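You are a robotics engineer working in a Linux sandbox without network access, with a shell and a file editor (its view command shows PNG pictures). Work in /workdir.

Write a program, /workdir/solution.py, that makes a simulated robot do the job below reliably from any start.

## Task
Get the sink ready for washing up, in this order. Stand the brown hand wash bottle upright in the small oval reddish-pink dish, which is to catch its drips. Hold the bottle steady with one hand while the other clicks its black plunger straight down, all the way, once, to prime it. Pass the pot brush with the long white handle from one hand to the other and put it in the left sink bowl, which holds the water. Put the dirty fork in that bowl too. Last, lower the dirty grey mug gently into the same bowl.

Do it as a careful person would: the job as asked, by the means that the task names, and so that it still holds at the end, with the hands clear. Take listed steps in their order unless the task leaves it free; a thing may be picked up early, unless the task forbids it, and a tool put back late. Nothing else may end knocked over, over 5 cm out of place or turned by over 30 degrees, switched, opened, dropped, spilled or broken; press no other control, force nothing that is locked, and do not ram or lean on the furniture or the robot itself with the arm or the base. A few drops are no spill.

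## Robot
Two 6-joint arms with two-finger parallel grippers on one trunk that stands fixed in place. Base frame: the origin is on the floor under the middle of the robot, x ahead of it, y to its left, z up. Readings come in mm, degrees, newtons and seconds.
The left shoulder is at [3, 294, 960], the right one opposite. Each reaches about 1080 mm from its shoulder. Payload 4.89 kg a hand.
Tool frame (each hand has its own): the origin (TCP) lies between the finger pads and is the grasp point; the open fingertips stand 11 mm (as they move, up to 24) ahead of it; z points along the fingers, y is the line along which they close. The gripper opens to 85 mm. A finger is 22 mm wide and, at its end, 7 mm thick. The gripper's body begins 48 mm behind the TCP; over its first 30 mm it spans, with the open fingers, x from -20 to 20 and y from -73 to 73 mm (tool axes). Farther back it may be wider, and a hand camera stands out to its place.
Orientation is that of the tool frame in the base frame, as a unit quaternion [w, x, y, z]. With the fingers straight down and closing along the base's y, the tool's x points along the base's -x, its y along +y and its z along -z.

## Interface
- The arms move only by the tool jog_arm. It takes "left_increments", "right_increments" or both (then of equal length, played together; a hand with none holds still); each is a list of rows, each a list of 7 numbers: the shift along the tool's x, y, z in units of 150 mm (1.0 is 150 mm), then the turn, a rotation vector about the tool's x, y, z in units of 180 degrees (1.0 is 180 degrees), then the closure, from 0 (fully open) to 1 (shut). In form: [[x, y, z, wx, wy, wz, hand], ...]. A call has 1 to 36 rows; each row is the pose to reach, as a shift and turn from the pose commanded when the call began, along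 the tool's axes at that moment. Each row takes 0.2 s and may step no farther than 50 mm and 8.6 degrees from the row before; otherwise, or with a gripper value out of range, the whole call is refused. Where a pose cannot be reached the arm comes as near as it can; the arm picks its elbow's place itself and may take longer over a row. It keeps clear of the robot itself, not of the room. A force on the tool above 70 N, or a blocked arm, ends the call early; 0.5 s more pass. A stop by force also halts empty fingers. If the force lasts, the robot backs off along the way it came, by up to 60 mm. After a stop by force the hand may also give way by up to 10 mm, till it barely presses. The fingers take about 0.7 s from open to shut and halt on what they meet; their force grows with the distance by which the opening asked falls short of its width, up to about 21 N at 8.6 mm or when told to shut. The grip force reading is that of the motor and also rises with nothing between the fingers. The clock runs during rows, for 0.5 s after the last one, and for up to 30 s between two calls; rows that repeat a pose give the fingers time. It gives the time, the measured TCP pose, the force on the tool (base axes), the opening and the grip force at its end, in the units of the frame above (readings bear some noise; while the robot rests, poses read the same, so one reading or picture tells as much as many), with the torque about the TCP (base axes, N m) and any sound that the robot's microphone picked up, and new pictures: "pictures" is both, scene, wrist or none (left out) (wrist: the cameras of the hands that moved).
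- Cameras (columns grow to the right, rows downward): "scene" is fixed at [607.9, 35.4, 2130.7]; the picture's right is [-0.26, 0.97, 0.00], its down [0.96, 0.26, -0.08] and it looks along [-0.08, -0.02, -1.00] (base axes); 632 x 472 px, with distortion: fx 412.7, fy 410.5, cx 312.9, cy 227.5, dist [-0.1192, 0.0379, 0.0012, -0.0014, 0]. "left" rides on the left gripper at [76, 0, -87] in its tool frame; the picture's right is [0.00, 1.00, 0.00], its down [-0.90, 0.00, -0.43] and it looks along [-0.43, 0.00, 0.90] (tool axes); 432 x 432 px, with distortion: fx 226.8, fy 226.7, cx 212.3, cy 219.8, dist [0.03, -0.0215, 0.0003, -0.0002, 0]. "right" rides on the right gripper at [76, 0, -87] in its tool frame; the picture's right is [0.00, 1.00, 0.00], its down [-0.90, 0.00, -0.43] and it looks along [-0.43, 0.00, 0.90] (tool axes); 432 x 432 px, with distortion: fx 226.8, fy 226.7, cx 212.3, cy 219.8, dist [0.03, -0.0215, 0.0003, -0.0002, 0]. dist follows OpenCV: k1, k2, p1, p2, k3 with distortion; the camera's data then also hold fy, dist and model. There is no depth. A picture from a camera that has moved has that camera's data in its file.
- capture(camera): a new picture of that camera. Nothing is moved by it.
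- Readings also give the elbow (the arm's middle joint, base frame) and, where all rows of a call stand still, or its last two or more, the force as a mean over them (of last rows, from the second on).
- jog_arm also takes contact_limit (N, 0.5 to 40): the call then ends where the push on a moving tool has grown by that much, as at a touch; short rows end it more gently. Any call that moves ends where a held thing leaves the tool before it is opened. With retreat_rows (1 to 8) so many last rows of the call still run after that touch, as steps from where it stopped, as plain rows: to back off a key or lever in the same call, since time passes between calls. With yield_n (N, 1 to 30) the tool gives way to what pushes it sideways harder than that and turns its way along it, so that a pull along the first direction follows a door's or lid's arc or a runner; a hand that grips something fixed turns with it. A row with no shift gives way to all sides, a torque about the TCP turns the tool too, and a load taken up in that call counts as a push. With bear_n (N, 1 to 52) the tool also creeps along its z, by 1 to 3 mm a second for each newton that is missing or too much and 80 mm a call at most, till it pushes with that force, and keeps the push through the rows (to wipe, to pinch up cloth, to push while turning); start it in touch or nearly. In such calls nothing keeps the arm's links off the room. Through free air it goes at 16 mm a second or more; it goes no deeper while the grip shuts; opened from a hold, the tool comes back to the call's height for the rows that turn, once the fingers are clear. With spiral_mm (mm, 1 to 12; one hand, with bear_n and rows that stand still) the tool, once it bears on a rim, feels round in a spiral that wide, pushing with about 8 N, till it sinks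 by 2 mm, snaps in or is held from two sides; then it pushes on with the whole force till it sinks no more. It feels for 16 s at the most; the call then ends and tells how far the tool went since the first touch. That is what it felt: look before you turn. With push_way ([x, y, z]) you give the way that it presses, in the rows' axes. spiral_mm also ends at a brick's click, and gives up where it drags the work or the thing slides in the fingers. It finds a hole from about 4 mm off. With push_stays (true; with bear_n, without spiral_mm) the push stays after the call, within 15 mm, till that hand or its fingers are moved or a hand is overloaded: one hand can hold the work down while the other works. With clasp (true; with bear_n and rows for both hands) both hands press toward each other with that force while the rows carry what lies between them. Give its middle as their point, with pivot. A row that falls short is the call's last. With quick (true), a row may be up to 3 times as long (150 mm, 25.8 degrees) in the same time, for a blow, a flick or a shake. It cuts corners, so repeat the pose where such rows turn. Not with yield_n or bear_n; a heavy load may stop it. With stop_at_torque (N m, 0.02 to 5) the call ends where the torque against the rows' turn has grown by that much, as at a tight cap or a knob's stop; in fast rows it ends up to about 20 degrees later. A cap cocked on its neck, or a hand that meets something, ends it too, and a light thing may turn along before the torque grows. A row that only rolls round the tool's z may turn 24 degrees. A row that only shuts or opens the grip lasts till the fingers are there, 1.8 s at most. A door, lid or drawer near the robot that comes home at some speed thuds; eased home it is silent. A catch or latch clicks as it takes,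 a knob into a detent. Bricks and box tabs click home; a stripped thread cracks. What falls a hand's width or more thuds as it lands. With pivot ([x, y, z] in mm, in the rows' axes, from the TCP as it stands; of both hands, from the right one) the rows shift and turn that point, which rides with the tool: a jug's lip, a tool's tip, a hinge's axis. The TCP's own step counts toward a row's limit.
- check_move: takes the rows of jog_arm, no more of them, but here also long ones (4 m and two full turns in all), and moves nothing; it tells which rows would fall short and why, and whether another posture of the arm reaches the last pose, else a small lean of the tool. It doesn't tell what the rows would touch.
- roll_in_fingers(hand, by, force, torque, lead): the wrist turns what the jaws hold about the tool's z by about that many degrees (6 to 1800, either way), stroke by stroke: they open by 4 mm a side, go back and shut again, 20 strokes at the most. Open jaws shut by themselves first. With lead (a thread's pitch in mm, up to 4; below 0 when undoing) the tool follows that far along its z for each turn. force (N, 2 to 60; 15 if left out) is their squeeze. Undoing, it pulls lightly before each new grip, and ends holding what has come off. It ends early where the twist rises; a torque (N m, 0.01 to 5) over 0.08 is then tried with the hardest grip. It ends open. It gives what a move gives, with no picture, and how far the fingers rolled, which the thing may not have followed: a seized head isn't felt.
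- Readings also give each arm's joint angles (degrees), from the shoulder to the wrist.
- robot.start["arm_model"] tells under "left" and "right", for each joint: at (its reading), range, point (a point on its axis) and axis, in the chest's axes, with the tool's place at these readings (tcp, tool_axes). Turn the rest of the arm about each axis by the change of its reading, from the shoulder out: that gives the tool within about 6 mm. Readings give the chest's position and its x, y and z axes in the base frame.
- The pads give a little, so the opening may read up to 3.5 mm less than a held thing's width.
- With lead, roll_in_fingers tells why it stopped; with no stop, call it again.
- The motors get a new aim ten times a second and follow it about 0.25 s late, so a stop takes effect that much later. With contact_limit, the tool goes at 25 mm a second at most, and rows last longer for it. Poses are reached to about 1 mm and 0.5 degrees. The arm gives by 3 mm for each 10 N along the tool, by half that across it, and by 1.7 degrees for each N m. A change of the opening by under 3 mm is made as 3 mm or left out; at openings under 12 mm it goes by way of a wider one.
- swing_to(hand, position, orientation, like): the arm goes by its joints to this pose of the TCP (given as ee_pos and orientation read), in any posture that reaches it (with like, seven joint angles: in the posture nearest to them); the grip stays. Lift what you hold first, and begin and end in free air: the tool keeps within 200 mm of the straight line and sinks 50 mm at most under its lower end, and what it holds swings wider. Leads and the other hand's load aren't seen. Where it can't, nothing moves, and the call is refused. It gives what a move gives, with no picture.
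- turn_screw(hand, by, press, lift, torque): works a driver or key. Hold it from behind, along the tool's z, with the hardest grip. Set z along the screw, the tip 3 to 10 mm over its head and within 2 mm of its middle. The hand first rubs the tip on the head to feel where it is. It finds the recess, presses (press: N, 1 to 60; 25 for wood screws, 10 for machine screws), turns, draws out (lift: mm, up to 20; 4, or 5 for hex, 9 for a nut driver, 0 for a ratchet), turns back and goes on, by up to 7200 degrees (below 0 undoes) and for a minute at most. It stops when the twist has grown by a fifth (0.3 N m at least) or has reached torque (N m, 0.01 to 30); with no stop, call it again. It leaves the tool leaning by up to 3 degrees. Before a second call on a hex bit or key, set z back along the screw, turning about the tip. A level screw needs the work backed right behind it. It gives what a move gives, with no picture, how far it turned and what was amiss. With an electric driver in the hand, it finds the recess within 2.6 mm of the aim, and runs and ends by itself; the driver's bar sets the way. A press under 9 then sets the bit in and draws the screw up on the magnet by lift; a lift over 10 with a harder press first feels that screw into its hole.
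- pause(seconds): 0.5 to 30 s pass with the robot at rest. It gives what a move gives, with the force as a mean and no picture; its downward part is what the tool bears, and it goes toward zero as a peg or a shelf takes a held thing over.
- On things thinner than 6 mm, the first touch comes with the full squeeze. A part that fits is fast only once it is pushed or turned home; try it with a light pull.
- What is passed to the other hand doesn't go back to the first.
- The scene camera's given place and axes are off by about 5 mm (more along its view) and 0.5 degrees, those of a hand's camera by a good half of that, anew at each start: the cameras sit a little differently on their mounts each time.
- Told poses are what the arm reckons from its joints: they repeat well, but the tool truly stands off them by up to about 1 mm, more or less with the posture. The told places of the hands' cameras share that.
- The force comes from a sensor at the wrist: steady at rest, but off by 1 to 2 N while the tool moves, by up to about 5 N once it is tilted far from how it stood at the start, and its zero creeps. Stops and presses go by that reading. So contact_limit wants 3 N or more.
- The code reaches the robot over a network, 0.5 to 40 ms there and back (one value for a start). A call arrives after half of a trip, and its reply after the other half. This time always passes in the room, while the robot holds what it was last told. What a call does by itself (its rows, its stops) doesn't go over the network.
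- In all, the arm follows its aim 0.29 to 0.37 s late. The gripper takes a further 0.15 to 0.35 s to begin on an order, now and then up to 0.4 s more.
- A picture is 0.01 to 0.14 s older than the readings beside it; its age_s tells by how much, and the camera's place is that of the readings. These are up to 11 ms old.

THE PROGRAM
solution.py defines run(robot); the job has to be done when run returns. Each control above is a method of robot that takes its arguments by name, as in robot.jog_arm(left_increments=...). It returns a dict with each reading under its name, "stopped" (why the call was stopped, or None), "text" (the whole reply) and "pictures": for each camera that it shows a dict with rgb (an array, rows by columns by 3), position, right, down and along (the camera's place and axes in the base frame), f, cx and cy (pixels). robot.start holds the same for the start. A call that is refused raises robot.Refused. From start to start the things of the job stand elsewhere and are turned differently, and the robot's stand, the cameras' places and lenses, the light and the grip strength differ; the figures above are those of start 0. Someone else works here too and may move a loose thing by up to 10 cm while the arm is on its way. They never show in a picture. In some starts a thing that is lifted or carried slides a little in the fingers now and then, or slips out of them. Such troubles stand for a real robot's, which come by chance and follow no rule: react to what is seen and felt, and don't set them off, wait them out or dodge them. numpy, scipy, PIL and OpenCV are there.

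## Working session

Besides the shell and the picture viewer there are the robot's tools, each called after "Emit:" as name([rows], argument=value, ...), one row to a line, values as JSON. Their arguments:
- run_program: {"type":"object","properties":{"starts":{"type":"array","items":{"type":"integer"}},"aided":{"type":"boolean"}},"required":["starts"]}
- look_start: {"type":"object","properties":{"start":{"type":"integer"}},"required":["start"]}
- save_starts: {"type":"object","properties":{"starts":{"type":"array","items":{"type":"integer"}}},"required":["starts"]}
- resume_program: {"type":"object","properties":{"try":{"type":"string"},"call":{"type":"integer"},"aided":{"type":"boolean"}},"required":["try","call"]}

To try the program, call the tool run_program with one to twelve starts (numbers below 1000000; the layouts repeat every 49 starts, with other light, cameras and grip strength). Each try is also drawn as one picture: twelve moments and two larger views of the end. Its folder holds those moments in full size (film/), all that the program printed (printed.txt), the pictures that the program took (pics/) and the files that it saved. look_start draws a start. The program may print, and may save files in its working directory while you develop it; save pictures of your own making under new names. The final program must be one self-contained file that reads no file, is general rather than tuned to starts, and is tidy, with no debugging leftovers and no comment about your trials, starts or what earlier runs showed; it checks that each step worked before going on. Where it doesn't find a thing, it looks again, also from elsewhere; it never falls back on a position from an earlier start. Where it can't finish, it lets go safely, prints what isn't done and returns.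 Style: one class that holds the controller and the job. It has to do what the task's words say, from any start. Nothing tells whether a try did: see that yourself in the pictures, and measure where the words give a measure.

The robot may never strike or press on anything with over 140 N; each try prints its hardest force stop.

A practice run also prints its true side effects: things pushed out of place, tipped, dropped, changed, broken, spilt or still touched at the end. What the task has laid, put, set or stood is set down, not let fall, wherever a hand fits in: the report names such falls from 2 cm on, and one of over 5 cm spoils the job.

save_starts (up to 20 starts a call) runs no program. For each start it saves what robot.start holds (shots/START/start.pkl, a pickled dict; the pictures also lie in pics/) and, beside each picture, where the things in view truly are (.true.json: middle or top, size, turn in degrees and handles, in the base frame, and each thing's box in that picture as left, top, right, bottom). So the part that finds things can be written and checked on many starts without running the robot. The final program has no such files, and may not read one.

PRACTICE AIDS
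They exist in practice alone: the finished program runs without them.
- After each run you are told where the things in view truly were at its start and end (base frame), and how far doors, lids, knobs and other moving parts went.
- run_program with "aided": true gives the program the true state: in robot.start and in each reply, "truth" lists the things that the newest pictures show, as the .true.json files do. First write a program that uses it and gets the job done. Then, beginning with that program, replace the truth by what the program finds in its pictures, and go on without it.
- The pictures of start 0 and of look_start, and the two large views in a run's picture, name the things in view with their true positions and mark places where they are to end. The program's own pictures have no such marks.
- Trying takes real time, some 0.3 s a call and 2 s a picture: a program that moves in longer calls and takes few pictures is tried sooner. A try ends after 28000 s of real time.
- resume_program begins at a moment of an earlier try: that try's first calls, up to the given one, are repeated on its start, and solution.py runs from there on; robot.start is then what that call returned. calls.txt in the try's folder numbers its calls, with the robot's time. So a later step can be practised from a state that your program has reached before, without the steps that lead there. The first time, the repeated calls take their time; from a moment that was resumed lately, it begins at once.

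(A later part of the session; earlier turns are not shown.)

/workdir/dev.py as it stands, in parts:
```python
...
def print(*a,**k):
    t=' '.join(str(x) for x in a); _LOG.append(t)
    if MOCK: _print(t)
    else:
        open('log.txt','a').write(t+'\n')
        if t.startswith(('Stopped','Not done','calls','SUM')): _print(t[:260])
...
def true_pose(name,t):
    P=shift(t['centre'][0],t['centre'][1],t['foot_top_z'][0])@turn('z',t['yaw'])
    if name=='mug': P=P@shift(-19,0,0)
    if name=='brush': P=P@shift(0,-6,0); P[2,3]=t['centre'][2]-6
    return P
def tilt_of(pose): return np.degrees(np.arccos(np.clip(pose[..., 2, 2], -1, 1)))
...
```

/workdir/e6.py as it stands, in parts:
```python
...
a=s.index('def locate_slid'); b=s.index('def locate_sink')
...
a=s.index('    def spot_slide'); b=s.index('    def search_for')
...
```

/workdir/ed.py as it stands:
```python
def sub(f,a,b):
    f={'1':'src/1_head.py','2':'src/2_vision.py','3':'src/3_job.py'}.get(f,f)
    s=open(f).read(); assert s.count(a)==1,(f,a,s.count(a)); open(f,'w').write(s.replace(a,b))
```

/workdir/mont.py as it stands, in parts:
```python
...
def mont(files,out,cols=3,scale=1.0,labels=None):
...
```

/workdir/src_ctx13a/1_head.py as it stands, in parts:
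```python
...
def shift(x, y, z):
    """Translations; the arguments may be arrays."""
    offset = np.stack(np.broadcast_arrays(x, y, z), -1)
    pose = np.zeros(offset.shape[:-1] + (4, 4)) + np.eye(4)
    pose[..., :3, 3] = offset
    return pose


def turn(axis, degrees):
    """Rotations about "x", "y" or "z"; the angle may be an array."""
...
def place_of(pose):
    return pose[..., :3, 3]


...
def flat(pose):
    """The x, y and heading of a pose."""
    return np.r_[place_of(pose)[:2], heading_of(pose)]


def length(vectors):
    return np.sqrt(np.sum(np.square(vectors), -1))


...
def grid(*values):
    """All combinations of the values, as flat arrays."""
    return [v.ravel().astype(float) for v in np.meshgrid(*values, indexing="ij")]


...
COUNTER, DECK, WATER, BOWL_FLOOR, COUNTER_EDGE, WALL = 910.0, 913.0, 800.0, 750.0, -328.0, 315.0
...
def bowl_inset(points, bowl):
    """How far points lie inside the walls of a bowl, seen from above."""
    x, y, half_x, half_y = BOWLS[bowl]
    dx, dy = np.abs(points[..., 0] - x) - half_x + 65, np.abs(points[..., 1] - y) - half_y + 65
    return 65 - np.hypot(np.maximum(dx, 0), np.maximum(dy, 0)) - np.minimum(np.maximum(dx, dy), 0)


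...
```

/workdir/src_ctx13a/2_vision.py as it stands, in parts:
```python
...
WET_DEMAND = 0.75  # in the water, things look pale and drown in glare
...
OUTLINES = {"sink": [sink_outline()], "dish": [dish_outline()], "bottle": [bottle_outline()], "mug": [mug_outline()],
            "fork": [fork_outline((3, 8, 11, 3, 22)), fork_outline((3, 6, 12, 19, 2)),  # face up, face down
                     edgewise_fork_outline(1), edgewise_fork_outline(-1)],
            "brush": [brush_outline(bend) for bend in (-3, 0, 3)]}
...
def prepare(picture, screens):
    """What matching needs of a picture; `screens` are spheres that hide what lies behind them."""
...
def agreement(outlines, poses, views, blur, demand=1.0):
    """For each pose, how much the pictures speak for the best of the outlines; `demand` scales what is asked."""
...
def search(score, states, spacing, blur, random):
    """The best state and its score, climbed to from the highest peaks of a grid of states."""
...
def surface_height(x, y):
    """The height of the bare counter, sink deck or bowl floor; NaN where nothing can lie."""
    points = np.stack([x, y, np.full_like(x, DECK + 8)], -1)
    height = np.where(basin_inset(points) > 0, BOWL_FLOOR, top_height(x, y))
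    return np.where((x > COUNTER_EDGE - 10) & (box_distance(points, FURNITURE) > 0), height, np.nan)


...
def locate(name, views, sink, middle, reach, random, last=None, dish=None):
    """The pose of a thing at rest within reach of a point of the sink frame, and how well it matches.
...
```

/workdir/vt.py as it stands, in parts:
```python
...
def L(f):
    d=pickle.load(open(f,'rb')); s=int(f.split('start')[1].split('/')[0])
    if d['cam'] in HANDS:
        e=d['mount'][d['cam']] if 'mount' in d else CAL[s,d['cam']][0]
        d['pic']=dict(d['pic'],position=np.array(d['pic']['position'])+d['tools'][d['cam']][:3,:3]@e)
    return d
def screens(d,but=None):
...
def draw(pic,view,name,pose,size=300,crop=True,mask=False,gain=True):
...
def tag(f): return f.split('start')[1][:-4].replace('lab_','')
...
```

```bash
cd /workdir && for s in 2 3 4 5 6 7; do echo == $s; grep -E "heard|SUM fell|lowered|sits|NOT OK|play<drop" runs/073_start$s/log.txt | cut -c1-60,100-230; done
```

```text
== 2
#29 t64.1 R play<drop n5  p[ 537.6 -101.2 1167. ] F[-2.8  0..1  ['heard: thud']
SUM fell [ 43.  48. 784.] axis [ 99.1 -13.    1. ] call 38
== 3
#30 t69.3 R play<drop n5  p[ 670.9  -95.5 1166.8] F[-2.5 -2.['heard: thud']
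SUM fell [-55. -18. 779.] axis [-97.6 -18.9  11. ] call 39
   lowered True [ 0.2  1.  -0.2]
   sits True [4.7 0.8 3.9] tilt 0.7
#95 t207.1 L play<drop n5  p[ 711.8   -4.6 1176.4] F[-2.7 -41  ['heard: thud']
SUM fell [ 57.  10. 773.] axis [ 41.1 -91.2  -1. ] call 104
   lowered True [ 0.4 -0.3 -0.3]
   sits True [0.7 0.7 3.8] tilt 0.5
#154 t329.7 L play<drop n5  p[ 408.7  186.7 1150.2] F[ 2.5  .0  
SUM fell [-313.  314.  934.] axis [-78.7  61.7  -1. ] call 1
   lowered True [ 0.5  0.4 -1.2]
   sits True [4.8 0.8 2.8] tilt 0.9
== 4
#30 t81.1 R play<drop n5  p[ 548.7  -76.3 1145.4] F[ 3.6 -0.  ['heard: thud']
SUM fell [-40. -70. 785.] axis [-36.1  93.3   1. ] call 39
   lowered True [0.5 0.2 0.9]
   sits True [-1.  -5.1  4.3] tilt 0.4
== 5
#41 t112.8 R play<drop n5  p[ 540.4  -75.1 1132.6] F[ 1.5  0 ['heard: thud']
SUM fell [-64. -65. 785.] axis [-78.7  61.7   1. ] call 50
   lowered True [-0.4  0.6 -0.5]
   sits True [-0.6  0.3  3.5] tilt 0.1
#97 t225.6 R play<drop n5  p[ 349.9  112.2 1145. ] F[ 1.2  11  
#100 t235.8 R play<travel<park<drop n24  p[ 332.5 -480.3 1280.01] w60.4 g0.1  ['heard: thud']
SUM fell [ 74. -51. 785.] axis [ 63.3 -77.4   1. ] call 106
== 6
#29 t64.2 R play<drop n5  p[ 549.4   52.1 1170.6] F[ 2.2  0. ['heard: thud']
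SUM fell [-113.  127.  832.] axis [-64.9  13.   74.9] call 3
   lowered True [-0.2  0.2  0.9]
   sits True [ 1.1 -1.3  3.7] tilt 0.3
#111 t219.1 L play<drop n5  p[ 356.2  204.5 1147.7] F[-1.7  .1  
#114 t227.4 L play<travel<park<drop n15  p[ 330.2  479.5 1280.02] w60.5 g0.0  ['heard: thud']
SUM fell [-211.  500.  930.] axis [-23.1  97.3  -1. ] call 1
   lowered True [-0.3  0.2 -0. ]
   sits True [ -1.2 -10.6   4. ] tilt 1.9
== 7
#29 t71.3 R play<drop n5  p[ 753.    54.6 1141.6] F[29.7  3.  
SUM !!! NOT OK 30 right 73 1 stopped in row 2 (right hand): 's body); the commanded pose is now the measured one
SUM fell [  -9. -141.  786.] axis [-100.   -1.    2.] call 3
   lowered True [-0.2 -0.1  1.8]
   sits True [-0.7  5.2  4.5] tilt 0.9
#95 t214.1 L play<drop n5  p[ 598.5  -71.7 1164.5] F[ 1.  -10  
#98 t223.8 L play<travel<park<drop n22  p[ 332.   641.3 12792] w60.5 g0.1  ['heard: thud, thud']
SUM fell [-28. -80. 785.] axis [-85.3 -52.2  -0. ] call 104
   lowered True [ 0.4  0.4 -1.2]
   sits True [-0.5  6.9  3.2] tilt 0.5
#150 t319.8 L play<drop n5  p[ 474.   435.  1162.9] F[ 1.7 -0.1  
SUM fell [-200.  575.  995.] axis [56.9  8.  81.8] call 159
   lowered True [-0.3 -0.8  0.6]
   sits True [-0.7 -0.7  4.7] tilt 0.6
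```

```bash
cd /workdir && ls runs/073*/lab_*fall* | wc -l && cat > vfb.py <<'E'
exec(open('vt.py').read().split("if __name__")[0])
def true_bottle(T):
    b=T['hand wash bottle']; a=-np.array(T['black hand wash pump']['axis'],float); a/=length(a)
    if a[2]>0.98: return true_pose('bottle',b)
    y=np.cross([0,0,1],a); y/=length(y); P=shift(*(np.array(b['centre'])-93.5*a)); P[:3,:3]=np.c_[np.cross(y,a),y,a]; return P
if __name__=='__main__':
    ims=[];T=[]
    for f in sorted(glob.glob('runs/073*/lab_*fall*')):
        d=L(f); P=true_bottle(d['all']); v=prepare(d['pic'],screens(d))
        S=P@turn('z',np.arange(0,360,15)); m=agreement(OUTLINES['bottle'],S,[v],1.6); P=S[m.argmax()]
        ims.append(draw(d['pic'],v,'bottle',P,200)); T.append(tag(f)[:5]+' %.1f'%m.max())
    mont(ims,'v/a.png',9,1,T)
E
python3 vfb.py
```

```text
57
```

View /workdir/v/a.png

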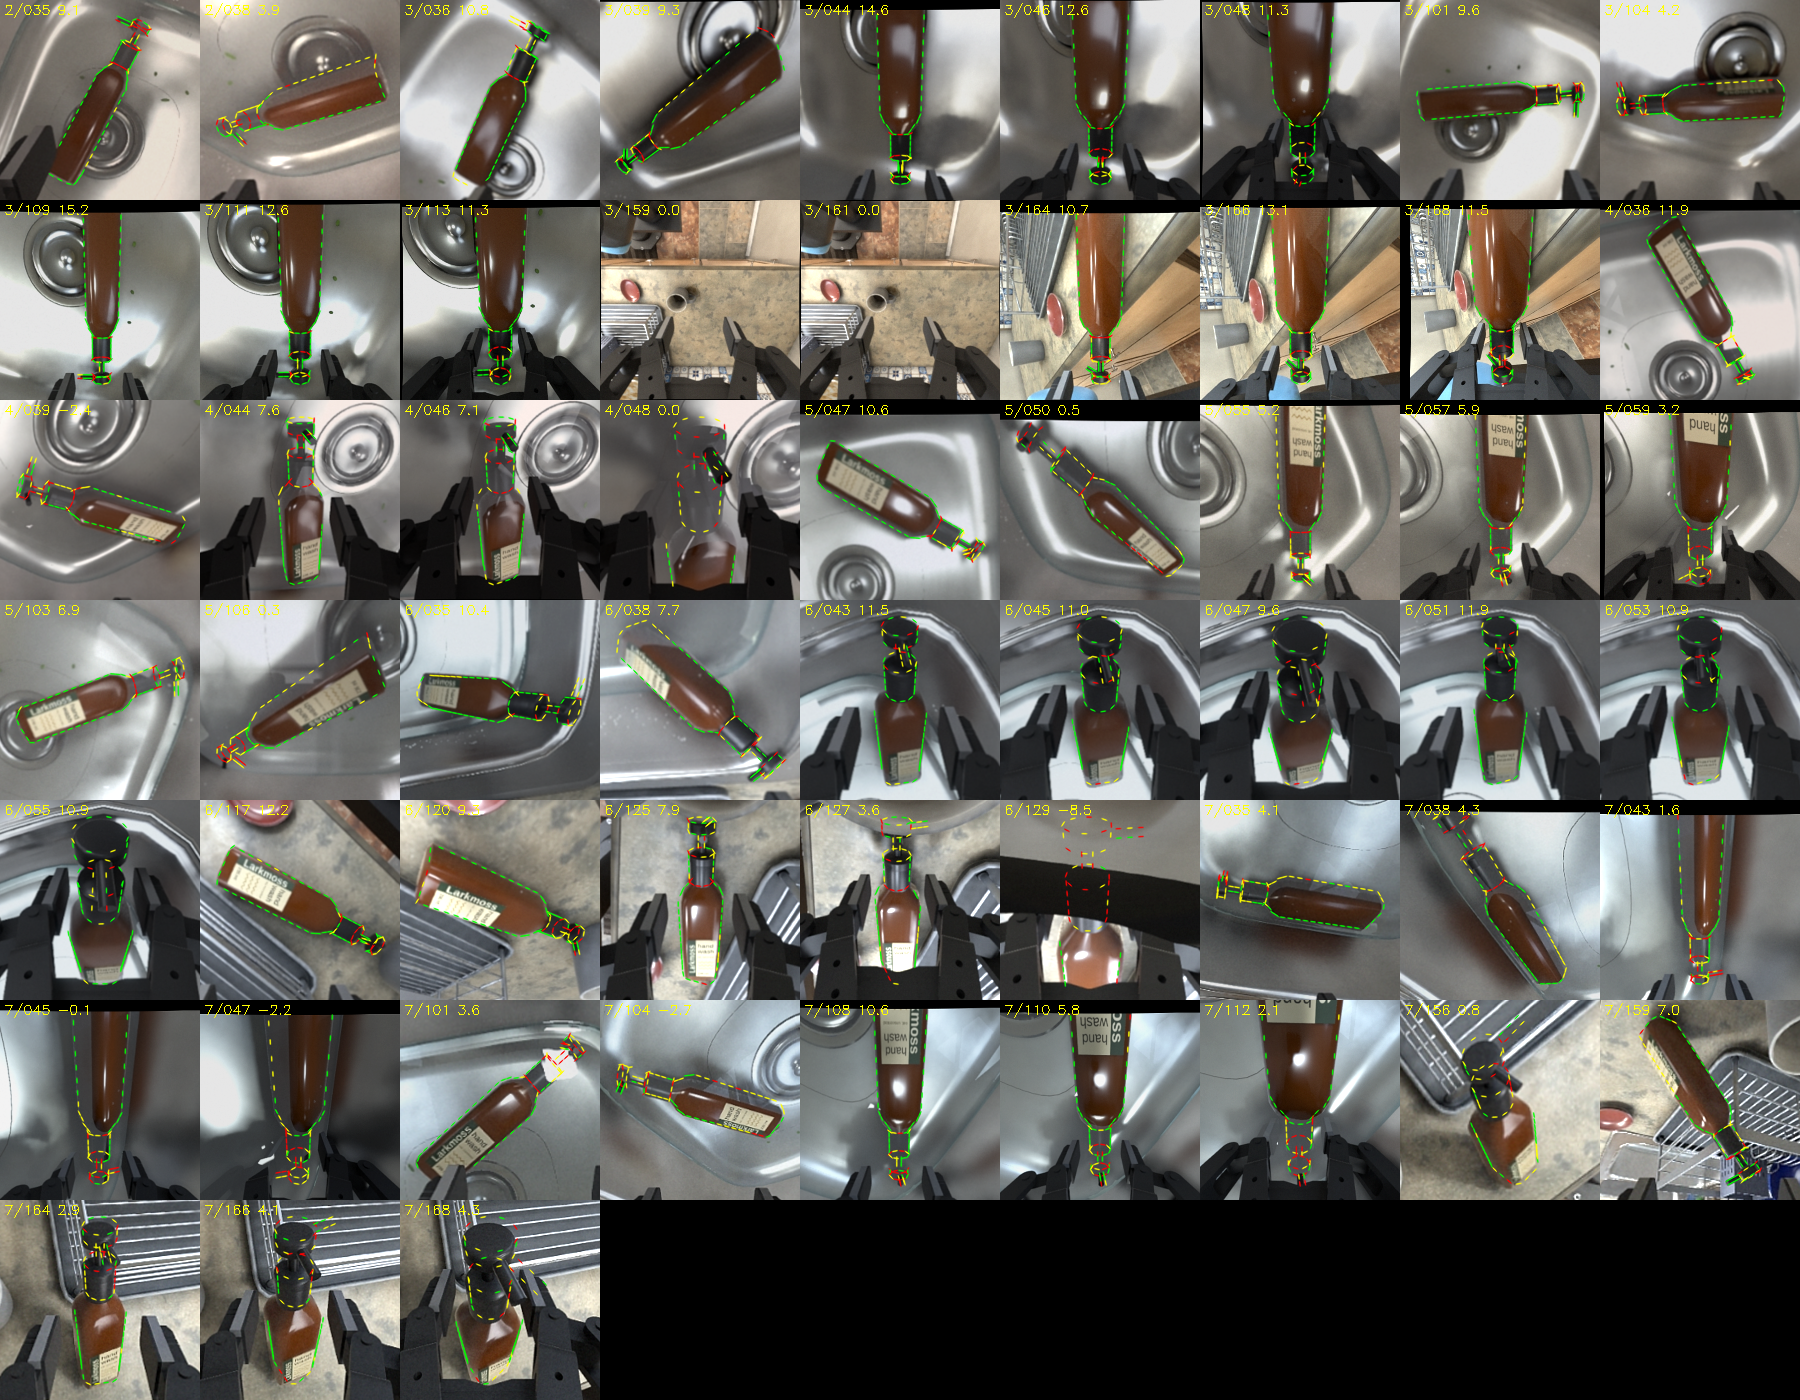

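```bash
cd /workdir && python3 - <<'E'
from ed import sub
sub('2','''def locate_held(name, views''','''def locate_fallen(views, sink, middle, reach, random):
    """The pose of a bottle that lies, leans or floats near a point of the sink frame, and how well it matches."""
    def placed(states):
        x, y, yaw, tilt, rise, _ = states.T
        resting = surface_height(x, y) + half * np.cos(np.radians(tilt)) + radius * np.sin(np.radians(tilt))
        z = np.nan_to_num(np.maximum(resting, WATER - draught), nan=-1e5) + rise
        return sink @ shift(x, y, z) @ turn("z", yaw) @ turn("y", tilt) @ shift(0, 0, -half)

    def score(states, blur):
        demand = np.where(bowl_inset(states, "left") > 0, WET_DEMAND, 1.0)
        match = agreement(OUTLINES["bottle"], placed(states) @ turn("z", states[:, 5]), views, blur, demand)
        return match - (states[:, 4] / 6) ** 2 - np.maximum(np.abs(states[:, 3] - 58) - 34, 0)

    half, radius, draught, offsets = 93.0, 22.0, 15.0, np.arange(-reach, reach + 1, 10)
    states = grid(middle[0] + offsets, middle[1] + offsets, np.arange(0, 360, 12), (35, 60, 90), 0, 90)
    state, value = search(score, np.transpose(states), (10, 10, 12, 12, 3, 40), 5.5, random)
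    return placed(state[None])[0], value


def locate_held(name, views''')
E
cat > vfe.py <<'E'
exec(open('vfb.py').read().split("if __name__")[0])
import multiprocessing as mp
def one(f):
    d=L(f); R=np.random.default_rng(0); Ki=np.linalg.inv(d['sink'])
    if 'black hand wash pump' not in d['all']: return None
    P=true_bottle(d['all']); v=prepare(d['pic'],screens(d)); c=place_of(Ki@P@shift(0,0,93))[:2]+R.uniform(-50,50,2)
    dish=flat(Ki@d['things']['dish']) if 'dish' in d['things'] else None
    t=time.process_time(); Q,m=locate_fallen([v],d['sink'],c,150,R); t=time.process_time()-t
    U,u=locate('bottle',[v],d['sink'],c,220,R,None,dish)
    dist=length(place_of(v['camera']-P@shift(0,0,171)))
    return f"{tag(f)[:12]:12s} dist {dist:3.0f} dip {-np.degrees(np.arcsin(v['camera'][2,2])):3.0f} K{place_of(Ki@P@shift(0,0,93)).round()} tilt {tilt_of(P):3.0f} | fallen {m:5.1f} tilt {tilt_of(Q):3.0f} collar err {place_of((Q-P)@shift(0,0,171)).round()} ax {np.degrees(np.arccos(np.clip(P[:3,2]@Q[:3,2],-1,1))):3.0f} | up {u:5.1f} {t:.1f}s"
if __name__=='__main__':
    fs=[f for p in sys.argv[1:] for f in sorted(glob.glob(p))]
    with mp.Pool(2) as p:
        for r in p.imap(one,fs):
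            if r: print(r,flush=True)
E
time python3 vfe.py 'runs/073*/lab_*fall*'
```

```text
Traceback (most recent call last):
  File "/workdir/vfe.py", line 1, in <module>
    exec(open('vfb.py').read().split("if __name__")[0])
    ~~~~^^^^^^^^^^^^^^^^^^^^^^^^^^^^^^^^^^^^^^^^^^^^^^^
  File "<string>", line 1
    exec(open('vt.py').read().split("
                                    ^
SyntaxError: unterminated string literal (detected at line 1)

real	0m0.026s
user	0m0.022s
sys	0m0.004s
```

```bash
cd /workdir && sed -i '1s/.*/exec(open("vfb.py").read().rsplit("if __name__",1)[0])/' vfe.py && time python3 vfe.py 'runs/073*/lab_*fall*'
```

```text
2/035_fall_b dist 294 dip  87 K[ 43.  48. 784.] tilt  89 | fallen  14.5 tilt  86 collar err [-2.  1.  2.] ax   3 | up   2.6 0.8s
2/038_fall_b dist 368 dip  38 K[ 43.  48. 784.] tilt  89 | fallen   8.6 tilt  88 collar err [-4. -0.  2.] ax   2 | up   1.1 0.8s
3/036_fall_b dist 304 dip  78 K[-55. -18. 779.] tilt  84 | fallen  17.4 tilt  83 collar err [0. 4. 5.] ax   1 | up   0.2 0.8s
3/039_fall_b dist 287 dip  38 K[-55. -18. 779.] tilt  84 | fallen  15.2 tilt  88 collar err [-1. -3. -2.] ax   5 | up   2.4 0.8s
3/044_fall_b dist 187 dip  65 K[-55. -18. 779.] tilt  84 | fallen  15.4 tilt  87 collar err [-0. -1.  1.] ax   3 | up   0.1 0.8s
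3/046_fall_b dist 145 dip  65 K[-55. -18. 779.] tilt  84 | fallen  14.3 tilt  87 collar err [ 1. -1.  2.] ax   3 | up   2.2 0.8s
3/048_fall_b dist 114 dip  65 K[-55. -18. 779.] tilt  84 | fallen  10.7 tilt  86 collar err [-2.  0. -1.] ax   3 | up   0.0 0.7s
3/101_fall_b dist 301 dip  78 K[ 57.  10. 773.] tilt  91 | fallen  11.3 tilt  90 collar err [-4.  4. 14.] ax   1 | up   9.2 0.7s
3/104_fall_b dist 303 dip  38 K[ 57.  10. 773.] tilt  91 | fallen  11.5 tilt  92 collar err [-8.  6.  7.] ax   1 | up   0.6 0.6s
3/109_fall_b dist 197 dip  75 K[ 57.  10. 773.] tilt  91 | fallen  14.5 tilt  91 collar err [-2.  3. 10.] ax   1 | up   2.2 0.7s
3/111_fall_b dist 156 dip  75 K[ 57.  10. 773.] tilt  91 | fallen  12.5 tilt  92 collar err [-3.  4. 11.] ax   1 | up   3.6 0.7s
3/113_fall_b dist 125 dip  75 K[ 57.  10. 773.] tilt  91 | fallen  12.0 tilt  92 collar err [-2.  4.  6.] ax   2 | up  -0.0 0.6s
3/159_fall_b dist 607 dip  65 K[-312.  314.  934.] tilt  91 | fallen   2.6 tilt  24 collar err [     -7.     -98. -100862.] ax 112 | up  -0.0 0.6s
3/161_fall_b dist 607 dip  65 K[-312.  314.  934.] tilt  91 | fallen  -0.5 tilt  53 collar err [    -42.     -70. -100886.] ax  43 | up  -0.0 0.6s
3/164_fall_b dist 191 dip  36 K[-312.  314.  934.] tilt  91 | fallen  14.0 tilt  90 collar err [ 2. -0.  1.] ax   2 | up  -0.0 0.6s
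3/166_fall_b dist 148 dip  36 K[-312.  314.  934.] tilt  91 | fallen  11.7 tilt  90 collar err [ 1. -2.  2.] ax   1 | up  -0.0 0.6s
3/168_fall_b dist 119 dip  37 K[-312.  314.  934.] tilt  91 | fallen   9.7 tilt  90 collar err [ 1. -1.  1.] ax   1 | up  -0.2 0.6s
4/036_fall_b dist 295 dip  78 K[-40. -70. 785.] tilt  89 | fallen  17.0 tilt  83 collar err [ 0. -2.  8.] ax   6 | up   7.1 0.7s
4/039_fall_b dist 283 dip  38 K[-40. -70. 785.] tilt  89 | fallen  10.8 tilt  91 collar err [-4. -7. -2.] ax   2 | up  -0.4 0.7s
4/044_fall_b dist 187 dip  58 K[-40. -70. 785.] tilt  89 | fallen  11.7 tilt  88 collar err [ 2. -4.  2.] ax   2 | up   0.3 0.7s
4/046_fall_b dist 145 dip  58 K[-40. -70. 785.] tilt  89 | fallen   5.9 tilt  91 collar err [  39. -126.   -2.] ax 176 | up   1.0 0.7s
4/048_fall_b dist 113 dip  58 K[-40. -70. 785.] tilt  89 | fallen   3.0 tilt  58 collar err [-28.  11.  71.] ax  34 | up   0.0 0.8s
5/047_fall_b dist 315 dip  78 K[-64. -66. 785.] tilt  89 | fallen  16.3 tilt  83 collar err [ 4. -0.  8.] ax   6 | up   6.1 0.7s
5/050_fall_b dist 259 dip  38 K[-64. -66. 785.] tilt  89 | fallen  10.4 tilt  85 collar err [-0. -2.  7.] ax   6 | up   4.4 0.9s
5/055_fall_b dist 190 dip  64 K[-64. -66. 785.] tilt  89 | fallen  11.8 tilt  90 collar err [-0. -3. -0.] ax   0 | up   0.8 0.7s
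5/057_fall_b dist 149 dip  64 K[-64. -66. 785.] tilt  89 | fallen  12.8 tilt  89 collar err [-0. -2.  1.] ax   1 | up  -0.2 0.8s
5/059_fall_b dist 118 dip  64 K[-64. -66. 785.] tilt  89 | fallen   8.5 tilt  87 collar err [ 1. -3.  2.] ax   3 | up   0.0 0.6s
5/103_fall_b dist 311 dip  78 K[ 74. -50. 785.] tilt  89 | fallen  16.1 tilt  87 collar err [-5.  4.  3.] ax   3 | up  -1.1 0.8s
5/106_fall_b dist 288 dip  23 K[ 74. -50. 785.] tilt  89 | fallen   3.2 tilt  81 collar err [-115.  149.   10.] ax 170 | up   0.4 0.6s
6/035_fall_b dist 261 dip  63 K[-113.  127.  832.] tilt  41 | fallen  16.5 tilt  44 collar err [ 1. -1. -3.] ax   2 | up   0.5 0.8s
6/038_fall_b dist 303 dip  23 K[-113.  127.  832.] tilt  41 | fallen  12.9 tilt  39 collar err [  2. -14.   5.] ax   9 | up  -0.0 0.6s
6/043_fall_b dist 185 dip  75 K[-113.  127.  832.] tilt  41 | fallen  13.7 tilt  42 collar err [ 2.  0. -2.] ax   1 | up   1.7 0.7s
6/045_fall_b dist 142 dip  75 K[-113.  127.  832.] tilt  41 | fallen  11.2 tilt  41 collar err [ 2. -1.  1.] ax   1 | up   2.1 0.8s
6/047_fall_b dist 118 dip  74 K[-113.  127.  832.] tilt  41 | fallen  11.9 tilt  42 collar err [ 1. -0.  2.] ax   1 | up   1.7 0.7s
6/051_fall_b dist 184 dip  79 K[-113.  127.  832.] tilt  41 | fallen  13.7 tilt  43 collar err [ 2. -0. -1.] ax   2 | up   4.9 0.8s
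6/053_fall_b dist 142 dip  79 K[-113.  127.  832.] tilt  41 | fallen  15.1 tilt  42 collar err [ 1. -0. -0.] ax   0 | up   0.1 0.7s
6/055_fall_b dist 115 dip  80 K[-113.  127.  832.] tilt  41 | fallen  13.2 tilt  42 collar err [ 1. -0.  1.] ax   0 | up   0.9 0.7s
6/117_fall_b dist 313 dip  78 K[-211.  500.  930.] tilt  91 | fallen  14.7 tilt  91 collar err [-0. -2. -0.] ax   0 | up  -0.0 0.6s
6/120_fall_b dist 296 dip  23 K[-211.  500.  930.] tilt  91 | fallen   7.3 tilt  91 collar err [-0. -4.  0.] ax   0 | up  -0.0 0.7s
6/125_fall_b dist 191 dip  60 K[-211.  500.  930.] tilt  91 | fallen  10.2 tilt  92 collar err [ 2. -3. -2.] ax   1 | up   1.6 0.6s
6/127_fall_b dist 149 dip  60 K[-211.  500.  930.] tilt  91 | fallen   4.5 tilt  91 collar err [ 2. -3. -1.] ax   1 | up   0.8 0.7s
6/129_fall_b dist 116 dip  60 K[-211.  500.  930.] tilt  91 | fallen   2.6 tilt  84 collar err [67. 23. 21.] ax  75 | up  -0.0 0.6s
7/035_fall_b dist 282 dip  48 K[  -9. -141.  786.] tilt  89 | fallen  11.2 tilt  87 collar err [ 0. -3.  2.] ax   3 | up  -0.1 0.7s
7/038_fall_b dist 254 dip  38 K[  -9. -141.  786.] tilt  89 | fallen  11.1 tilt  88 collar err [ 2. -1.  1.] ax   4 | up  -0.2 0.6s
7/043_fall_b dist 194 dip  41 K[  -9. -141.  786.] tilt  89 | fallen   3.6 tilt  56 collar err [79. 72. 75.] ax 109 | up  -0.0 0.7s
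7/045_fall_b dist 150 dip  41 K[  -9. -141.  786.] tilt  89 | fallen   4.2 tilt  67 collar err [164.  22.  50.] ax 147 | up  -0.0 0.6s
7/047_fall_b dist 119 dip  41 K[  -9. -141.  786.] tilt  89 | fallen   4.0 tilt  86 collar err [179. -17.   3.] ax 174 | up  -0.0 0.7s
7/101_fall_b dist 296 dip  78 K[-28. -79. 785.] tilt  90 | fallen   9.3 tilt  84 collar err [2. 2. 8.] ax   6 | up   9.2 0.7s
7/104_fall_b dist 273 dip  38 K[-28. -79. 785.] tilt  90 | fallen   8.6 tilt  31 collar err [  5. 145. 123.] ax  59 | up  -0.1 0.8s
7/108_fall_b dist 185 dip  67 K[-28. -79. 785.] tilt  90 | fallen  13.7 tilt  89 collar err [ 0. -0.  2.] ax   1 | up   3.8 0.7s
7/110_fall_b dist 143 dip  67 K[-28. -79. 785.] tilt  90 | fallen  11.0 tilt  88 collar err [0. 0. 4.] ax   2 | up   3.6 0.7s
7/112_fall_b dist 112 dip  67 K[-28. -79. 785.] tilt  90 | fallen   5.1 tilt  78 collar err [161.  96.  23.] ax 168 | up   0.0 0.7s
7/156_fall_b dist 261 dip  78 K[-200.  575.  995.] tilt  35 | fallen   1.7 tilt  28 collar err [ 3.  6. 13.] ax  10 | up   0.4 0.6s
7/159_fall_b dist 302 dip  23 K[-200.  575.  995.] tilt  35 | fallen   5.1 tilt  36 collar err [-2. -1.  0.] ax   1 | up   2.6 0.6s
7/164_fall_b dist 194 dip  73 K[-200.  575.  995.] tilt  35 | fallen   5.0 tilt  35 collar err [-4.  2. -2.] ax   0 | up  -0.7 0.6s
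7/166_fall_b dist 151 dip  73 K[-200.  575.  995.] tilt  35 | fallen   3.0 tilt  32 collar err [-3.  5.  8.] ax   4 | up  -0.3 0.6s
7/168_fall_b dist 119 dip  73 K[-200.  575.  995.] tilt  35 | fallen   4.5 tilt  30 collar err [-1.  5. 10.] ax   8 | up   0.6 0.6s
real	0m28.829s
user	0m55.339s
sys	0m0.657s
```

```bash
cd /workdir && ls runs/0[3-7]*/lab_*find_bottle* | wc -l; ls runs/0[3-7]*/lab_*find_bottle* | awk 'NR%2==0' > v/fl.txt; time python3 vfe.py $(cat v/fl.txt) > v/fe.txt; python3 - <<'E'
import re,numpy as np
R=[]
for l in open('/workdir/v/fe.txt'):
    m=re.search(r'dist +(\d+).*tilt +(\d+) \| fallen +(\S+) tilt +(\d+).*up +(\S+)',l)
    d,t,f,ft,u=map(float,m.groups()); R.append((d,t,f,ft,u,l))
U=[r for r in R if r[1]<12]
print(len(U),'up pct',np.percentile([r[4] for r in U],[0,5,10,25,50]),'fallen pct',np.percentile([r[2] for r in U],[50,90,95,100]))
for r in sorted(U,key=lambda r:r[4]-r[2])[:14]: print(r[5],end='')
print()
for r in R:
    if r[1]>=12: print(r[5],end='')
E
```

```text
261
114 up pct [ 7.4    8.495  8.93  10.25  11.3  ] fallen pct [ 5.45   8.4    9.005 10.8  ]
0/048_find_b dist 273 dip  23 K[-295.  188. 1007.] tilt   0 | fallen   8.8 tilt  23 collar err [ -4. -15. -11.] ax  23 | up   8.7 0.7s
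7/084_find_b dist 277 dip  47 K[-264.  301. 1007.] tilt   0 | fallen   7.8 tilt  24 collar err [ -2. -11. -13.] ax  24 | up   7.9 0.7s
4/075_find_b dist 275 dip  47 K[-265.  514. 1007.] tilt   0 | fallen  10.8 tilt  25 collar err [ -2. -12. -12.] ax  25 | up  11.1 0.7s
12/052_find_ dist 279 dip  23 K[-275.  312. 1007.] tilt   0 | fallen   7.6 tilt  25 collar err [ -2. -12. -12.] ax  25 | up   8.6 0.7s
191/051_find dist 276 dip  23 K[-266.  285. 1007.] tilt   0 | fallen   6.9 tilt  25 collar err [ -4. -16. -11.] ax  25 | up   8.2 0.6s
3/193_find_b dist 272 dip  47 K[-227.  484. 1007.] tilt   0 | fallen   6.7 tilt  32 collar err [ -5. -15. -18.] ax  32 | up   8.2 0.6s
159/056_find dist 277 dip  23 K[-272.  313. 1007.] tilt   0 | fallen   6.5 tilt  25 collar err [ -3. -18. -13.] ax  25 | up   8.0 0.8s
17/045_find_ dist 274 dip  23 K[-291.  179. 1007.] tilt   0 | fallen  10.2 tilt  24 collar err [ -3. -10. -11.] ax  24 | up  12.1 0.6s
130/050_find dist 278 dip  23 K[-229.  329. 1007.] tilt   0 | fallen   8.9 tilt  26 collar err [ 13.  21. -14.] ax  26 | up  10.8 0.6s
5/085_find_b dist 275 dip  23 K[-237.  419. 1007.] tilt   0 | fallen   9.5 tilt  25 collar err [  4.  24. -12.] ax  25 | up  11.4 0.6s
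19/044_find_ dist 273 dip  47 K[-255.  462. 1007.] tilt   0 | fallen   6.7 tilt  27 collar err [ -3.  -8. -13.] ax  27 | up   8.7 0.7s
7/072_find_b dist 279 dip  47 K[-264.  301. 1007.] tilt   0 | fallen   7.9 tilt  34 collar err [  1.  -5. -21.] ax  34 | up   9.9 0.7s
23/044_find_ dist 276 dip  23 K[-249.  364. 1007.] tilt   0 | fallen   9.2 tilt  24 collar err [ -1.  -8. -10.] ax  24 | up  11.7 0.6s
146/018_find dist 277 dip  23 K[ 269.  193. 1006.] tilt   0 | fallen   5.4 tilt  25 collar err [11.  3. -9.] ax  25 | up   8.3 0.7s

159/057_find dist 390 dip  23 K[-119. -107.  832.] tilt  41 | fallen  -0.0 tilt  39 collar err [-45. -84. 169.] ax  80 | up   0.0 0.6s
159/063_find dist 405 dip  23 K[-119. -107.  832.] tilt  41 | fallen  -0.0 tilt  55 collar err [ 46.  69. -24.] ax  29 | up   0.0 0.7s
159/069_find dist 567 dip  23 K[-119. -107.  832.] tilt  41 | fallen  -0.0 tilt  39 collar err [-45. -84. 169.] ax  80 | up   0.0 0.6s
159/074_find dist 555 dip  23 K[-119. -107.  832.] tilt  41 | fallen  10.7 tilt  48 collar err [  2. -12. -10.] ax   8 | up  -5.4 0.7s
159/086_find dist 376 dip  78 K[-119. -107.  832.] tilt  41 | fallen  11.1 tilt  45 collar err [ 0. -1. -3.] ax   3 | up   2.3 0.7s
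159/099_find dist 376 dip  78 K[-119. -107.  832.] tilt  41 | fallen  10.8 tilt  37 collar err [5. 3. 8.] ax   5 | up   3.8 0.8s
159/118_find dist 375 dip  78 K[-119. -107.  832.] tilt  41 | fallen   6.1 tilt  37 collar err [89. 76.  8.] ax  78 | up   5.7 0.7s
159/136_find dist 302 dip  78 K[-119. -107.  832.] tilt  41 | fallen  15.3 tilt  42 collar err [1. 0. 0.] ax   1 | up   7.6 0.8s
159/154_find dist 299 dip  78 K[-119. -107.  832.] tilt  41 | fallen  14.8 tilt  46 collar err [ 0.  0. -6.] ax   4 | up   5.3 0.8s
120/046_find dist 466 dip  23 K[-44. -79. 786.] tilt  89 | fallen   3.9 tilt  57 collar err [123. -70.  74.] ax  49 | up   0.9 0.7s
120/051_find dist 361 dip   8 K[-44. -79. 786.] tilt  89 | fallen   2.5 tilt  38 collar err [ 161. -110.  112.] ax  62 | up   0.6 0.6s
120/057_find dist 400 dip  78 K[-44. -79. 786.] tilt  89 | fallen   9.6 tilt  88 collar err [1. 0. 1.] ax   1 | up   5.9 0.7s
120/078_find dist 397 dip  78 K[-44. -79. 786.] tilt  89 | fallen  10.4 tilt  45 collar err [-42. -26. 102.] ax  45 | up   3.0 0.8s
120/097_find dist 397 dip  78 K[-44. -79. 786.] tilt  89 | fallen   9.8 tilt  28 collar err [-27. -12. 125.] ax  62 | up   3.7 0.7s
120/115_find dist 396 dip  78 K[-44. -79. 786.] tilt  89 | fallen  10.8 tilt  83 collar err [-2. -1.  7.] ax   6 | up   4.3 0.8s
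120/128_find dist 399 dip  78 K[-44. -79. 786.] tilt  89 | fallen  10.9 tilt  82 collar err [-0. -0.  8.] ax   7 | up   3.5 0.7s
real	1m6.491s
user	2m8.071s
sys	0m1.594s
```

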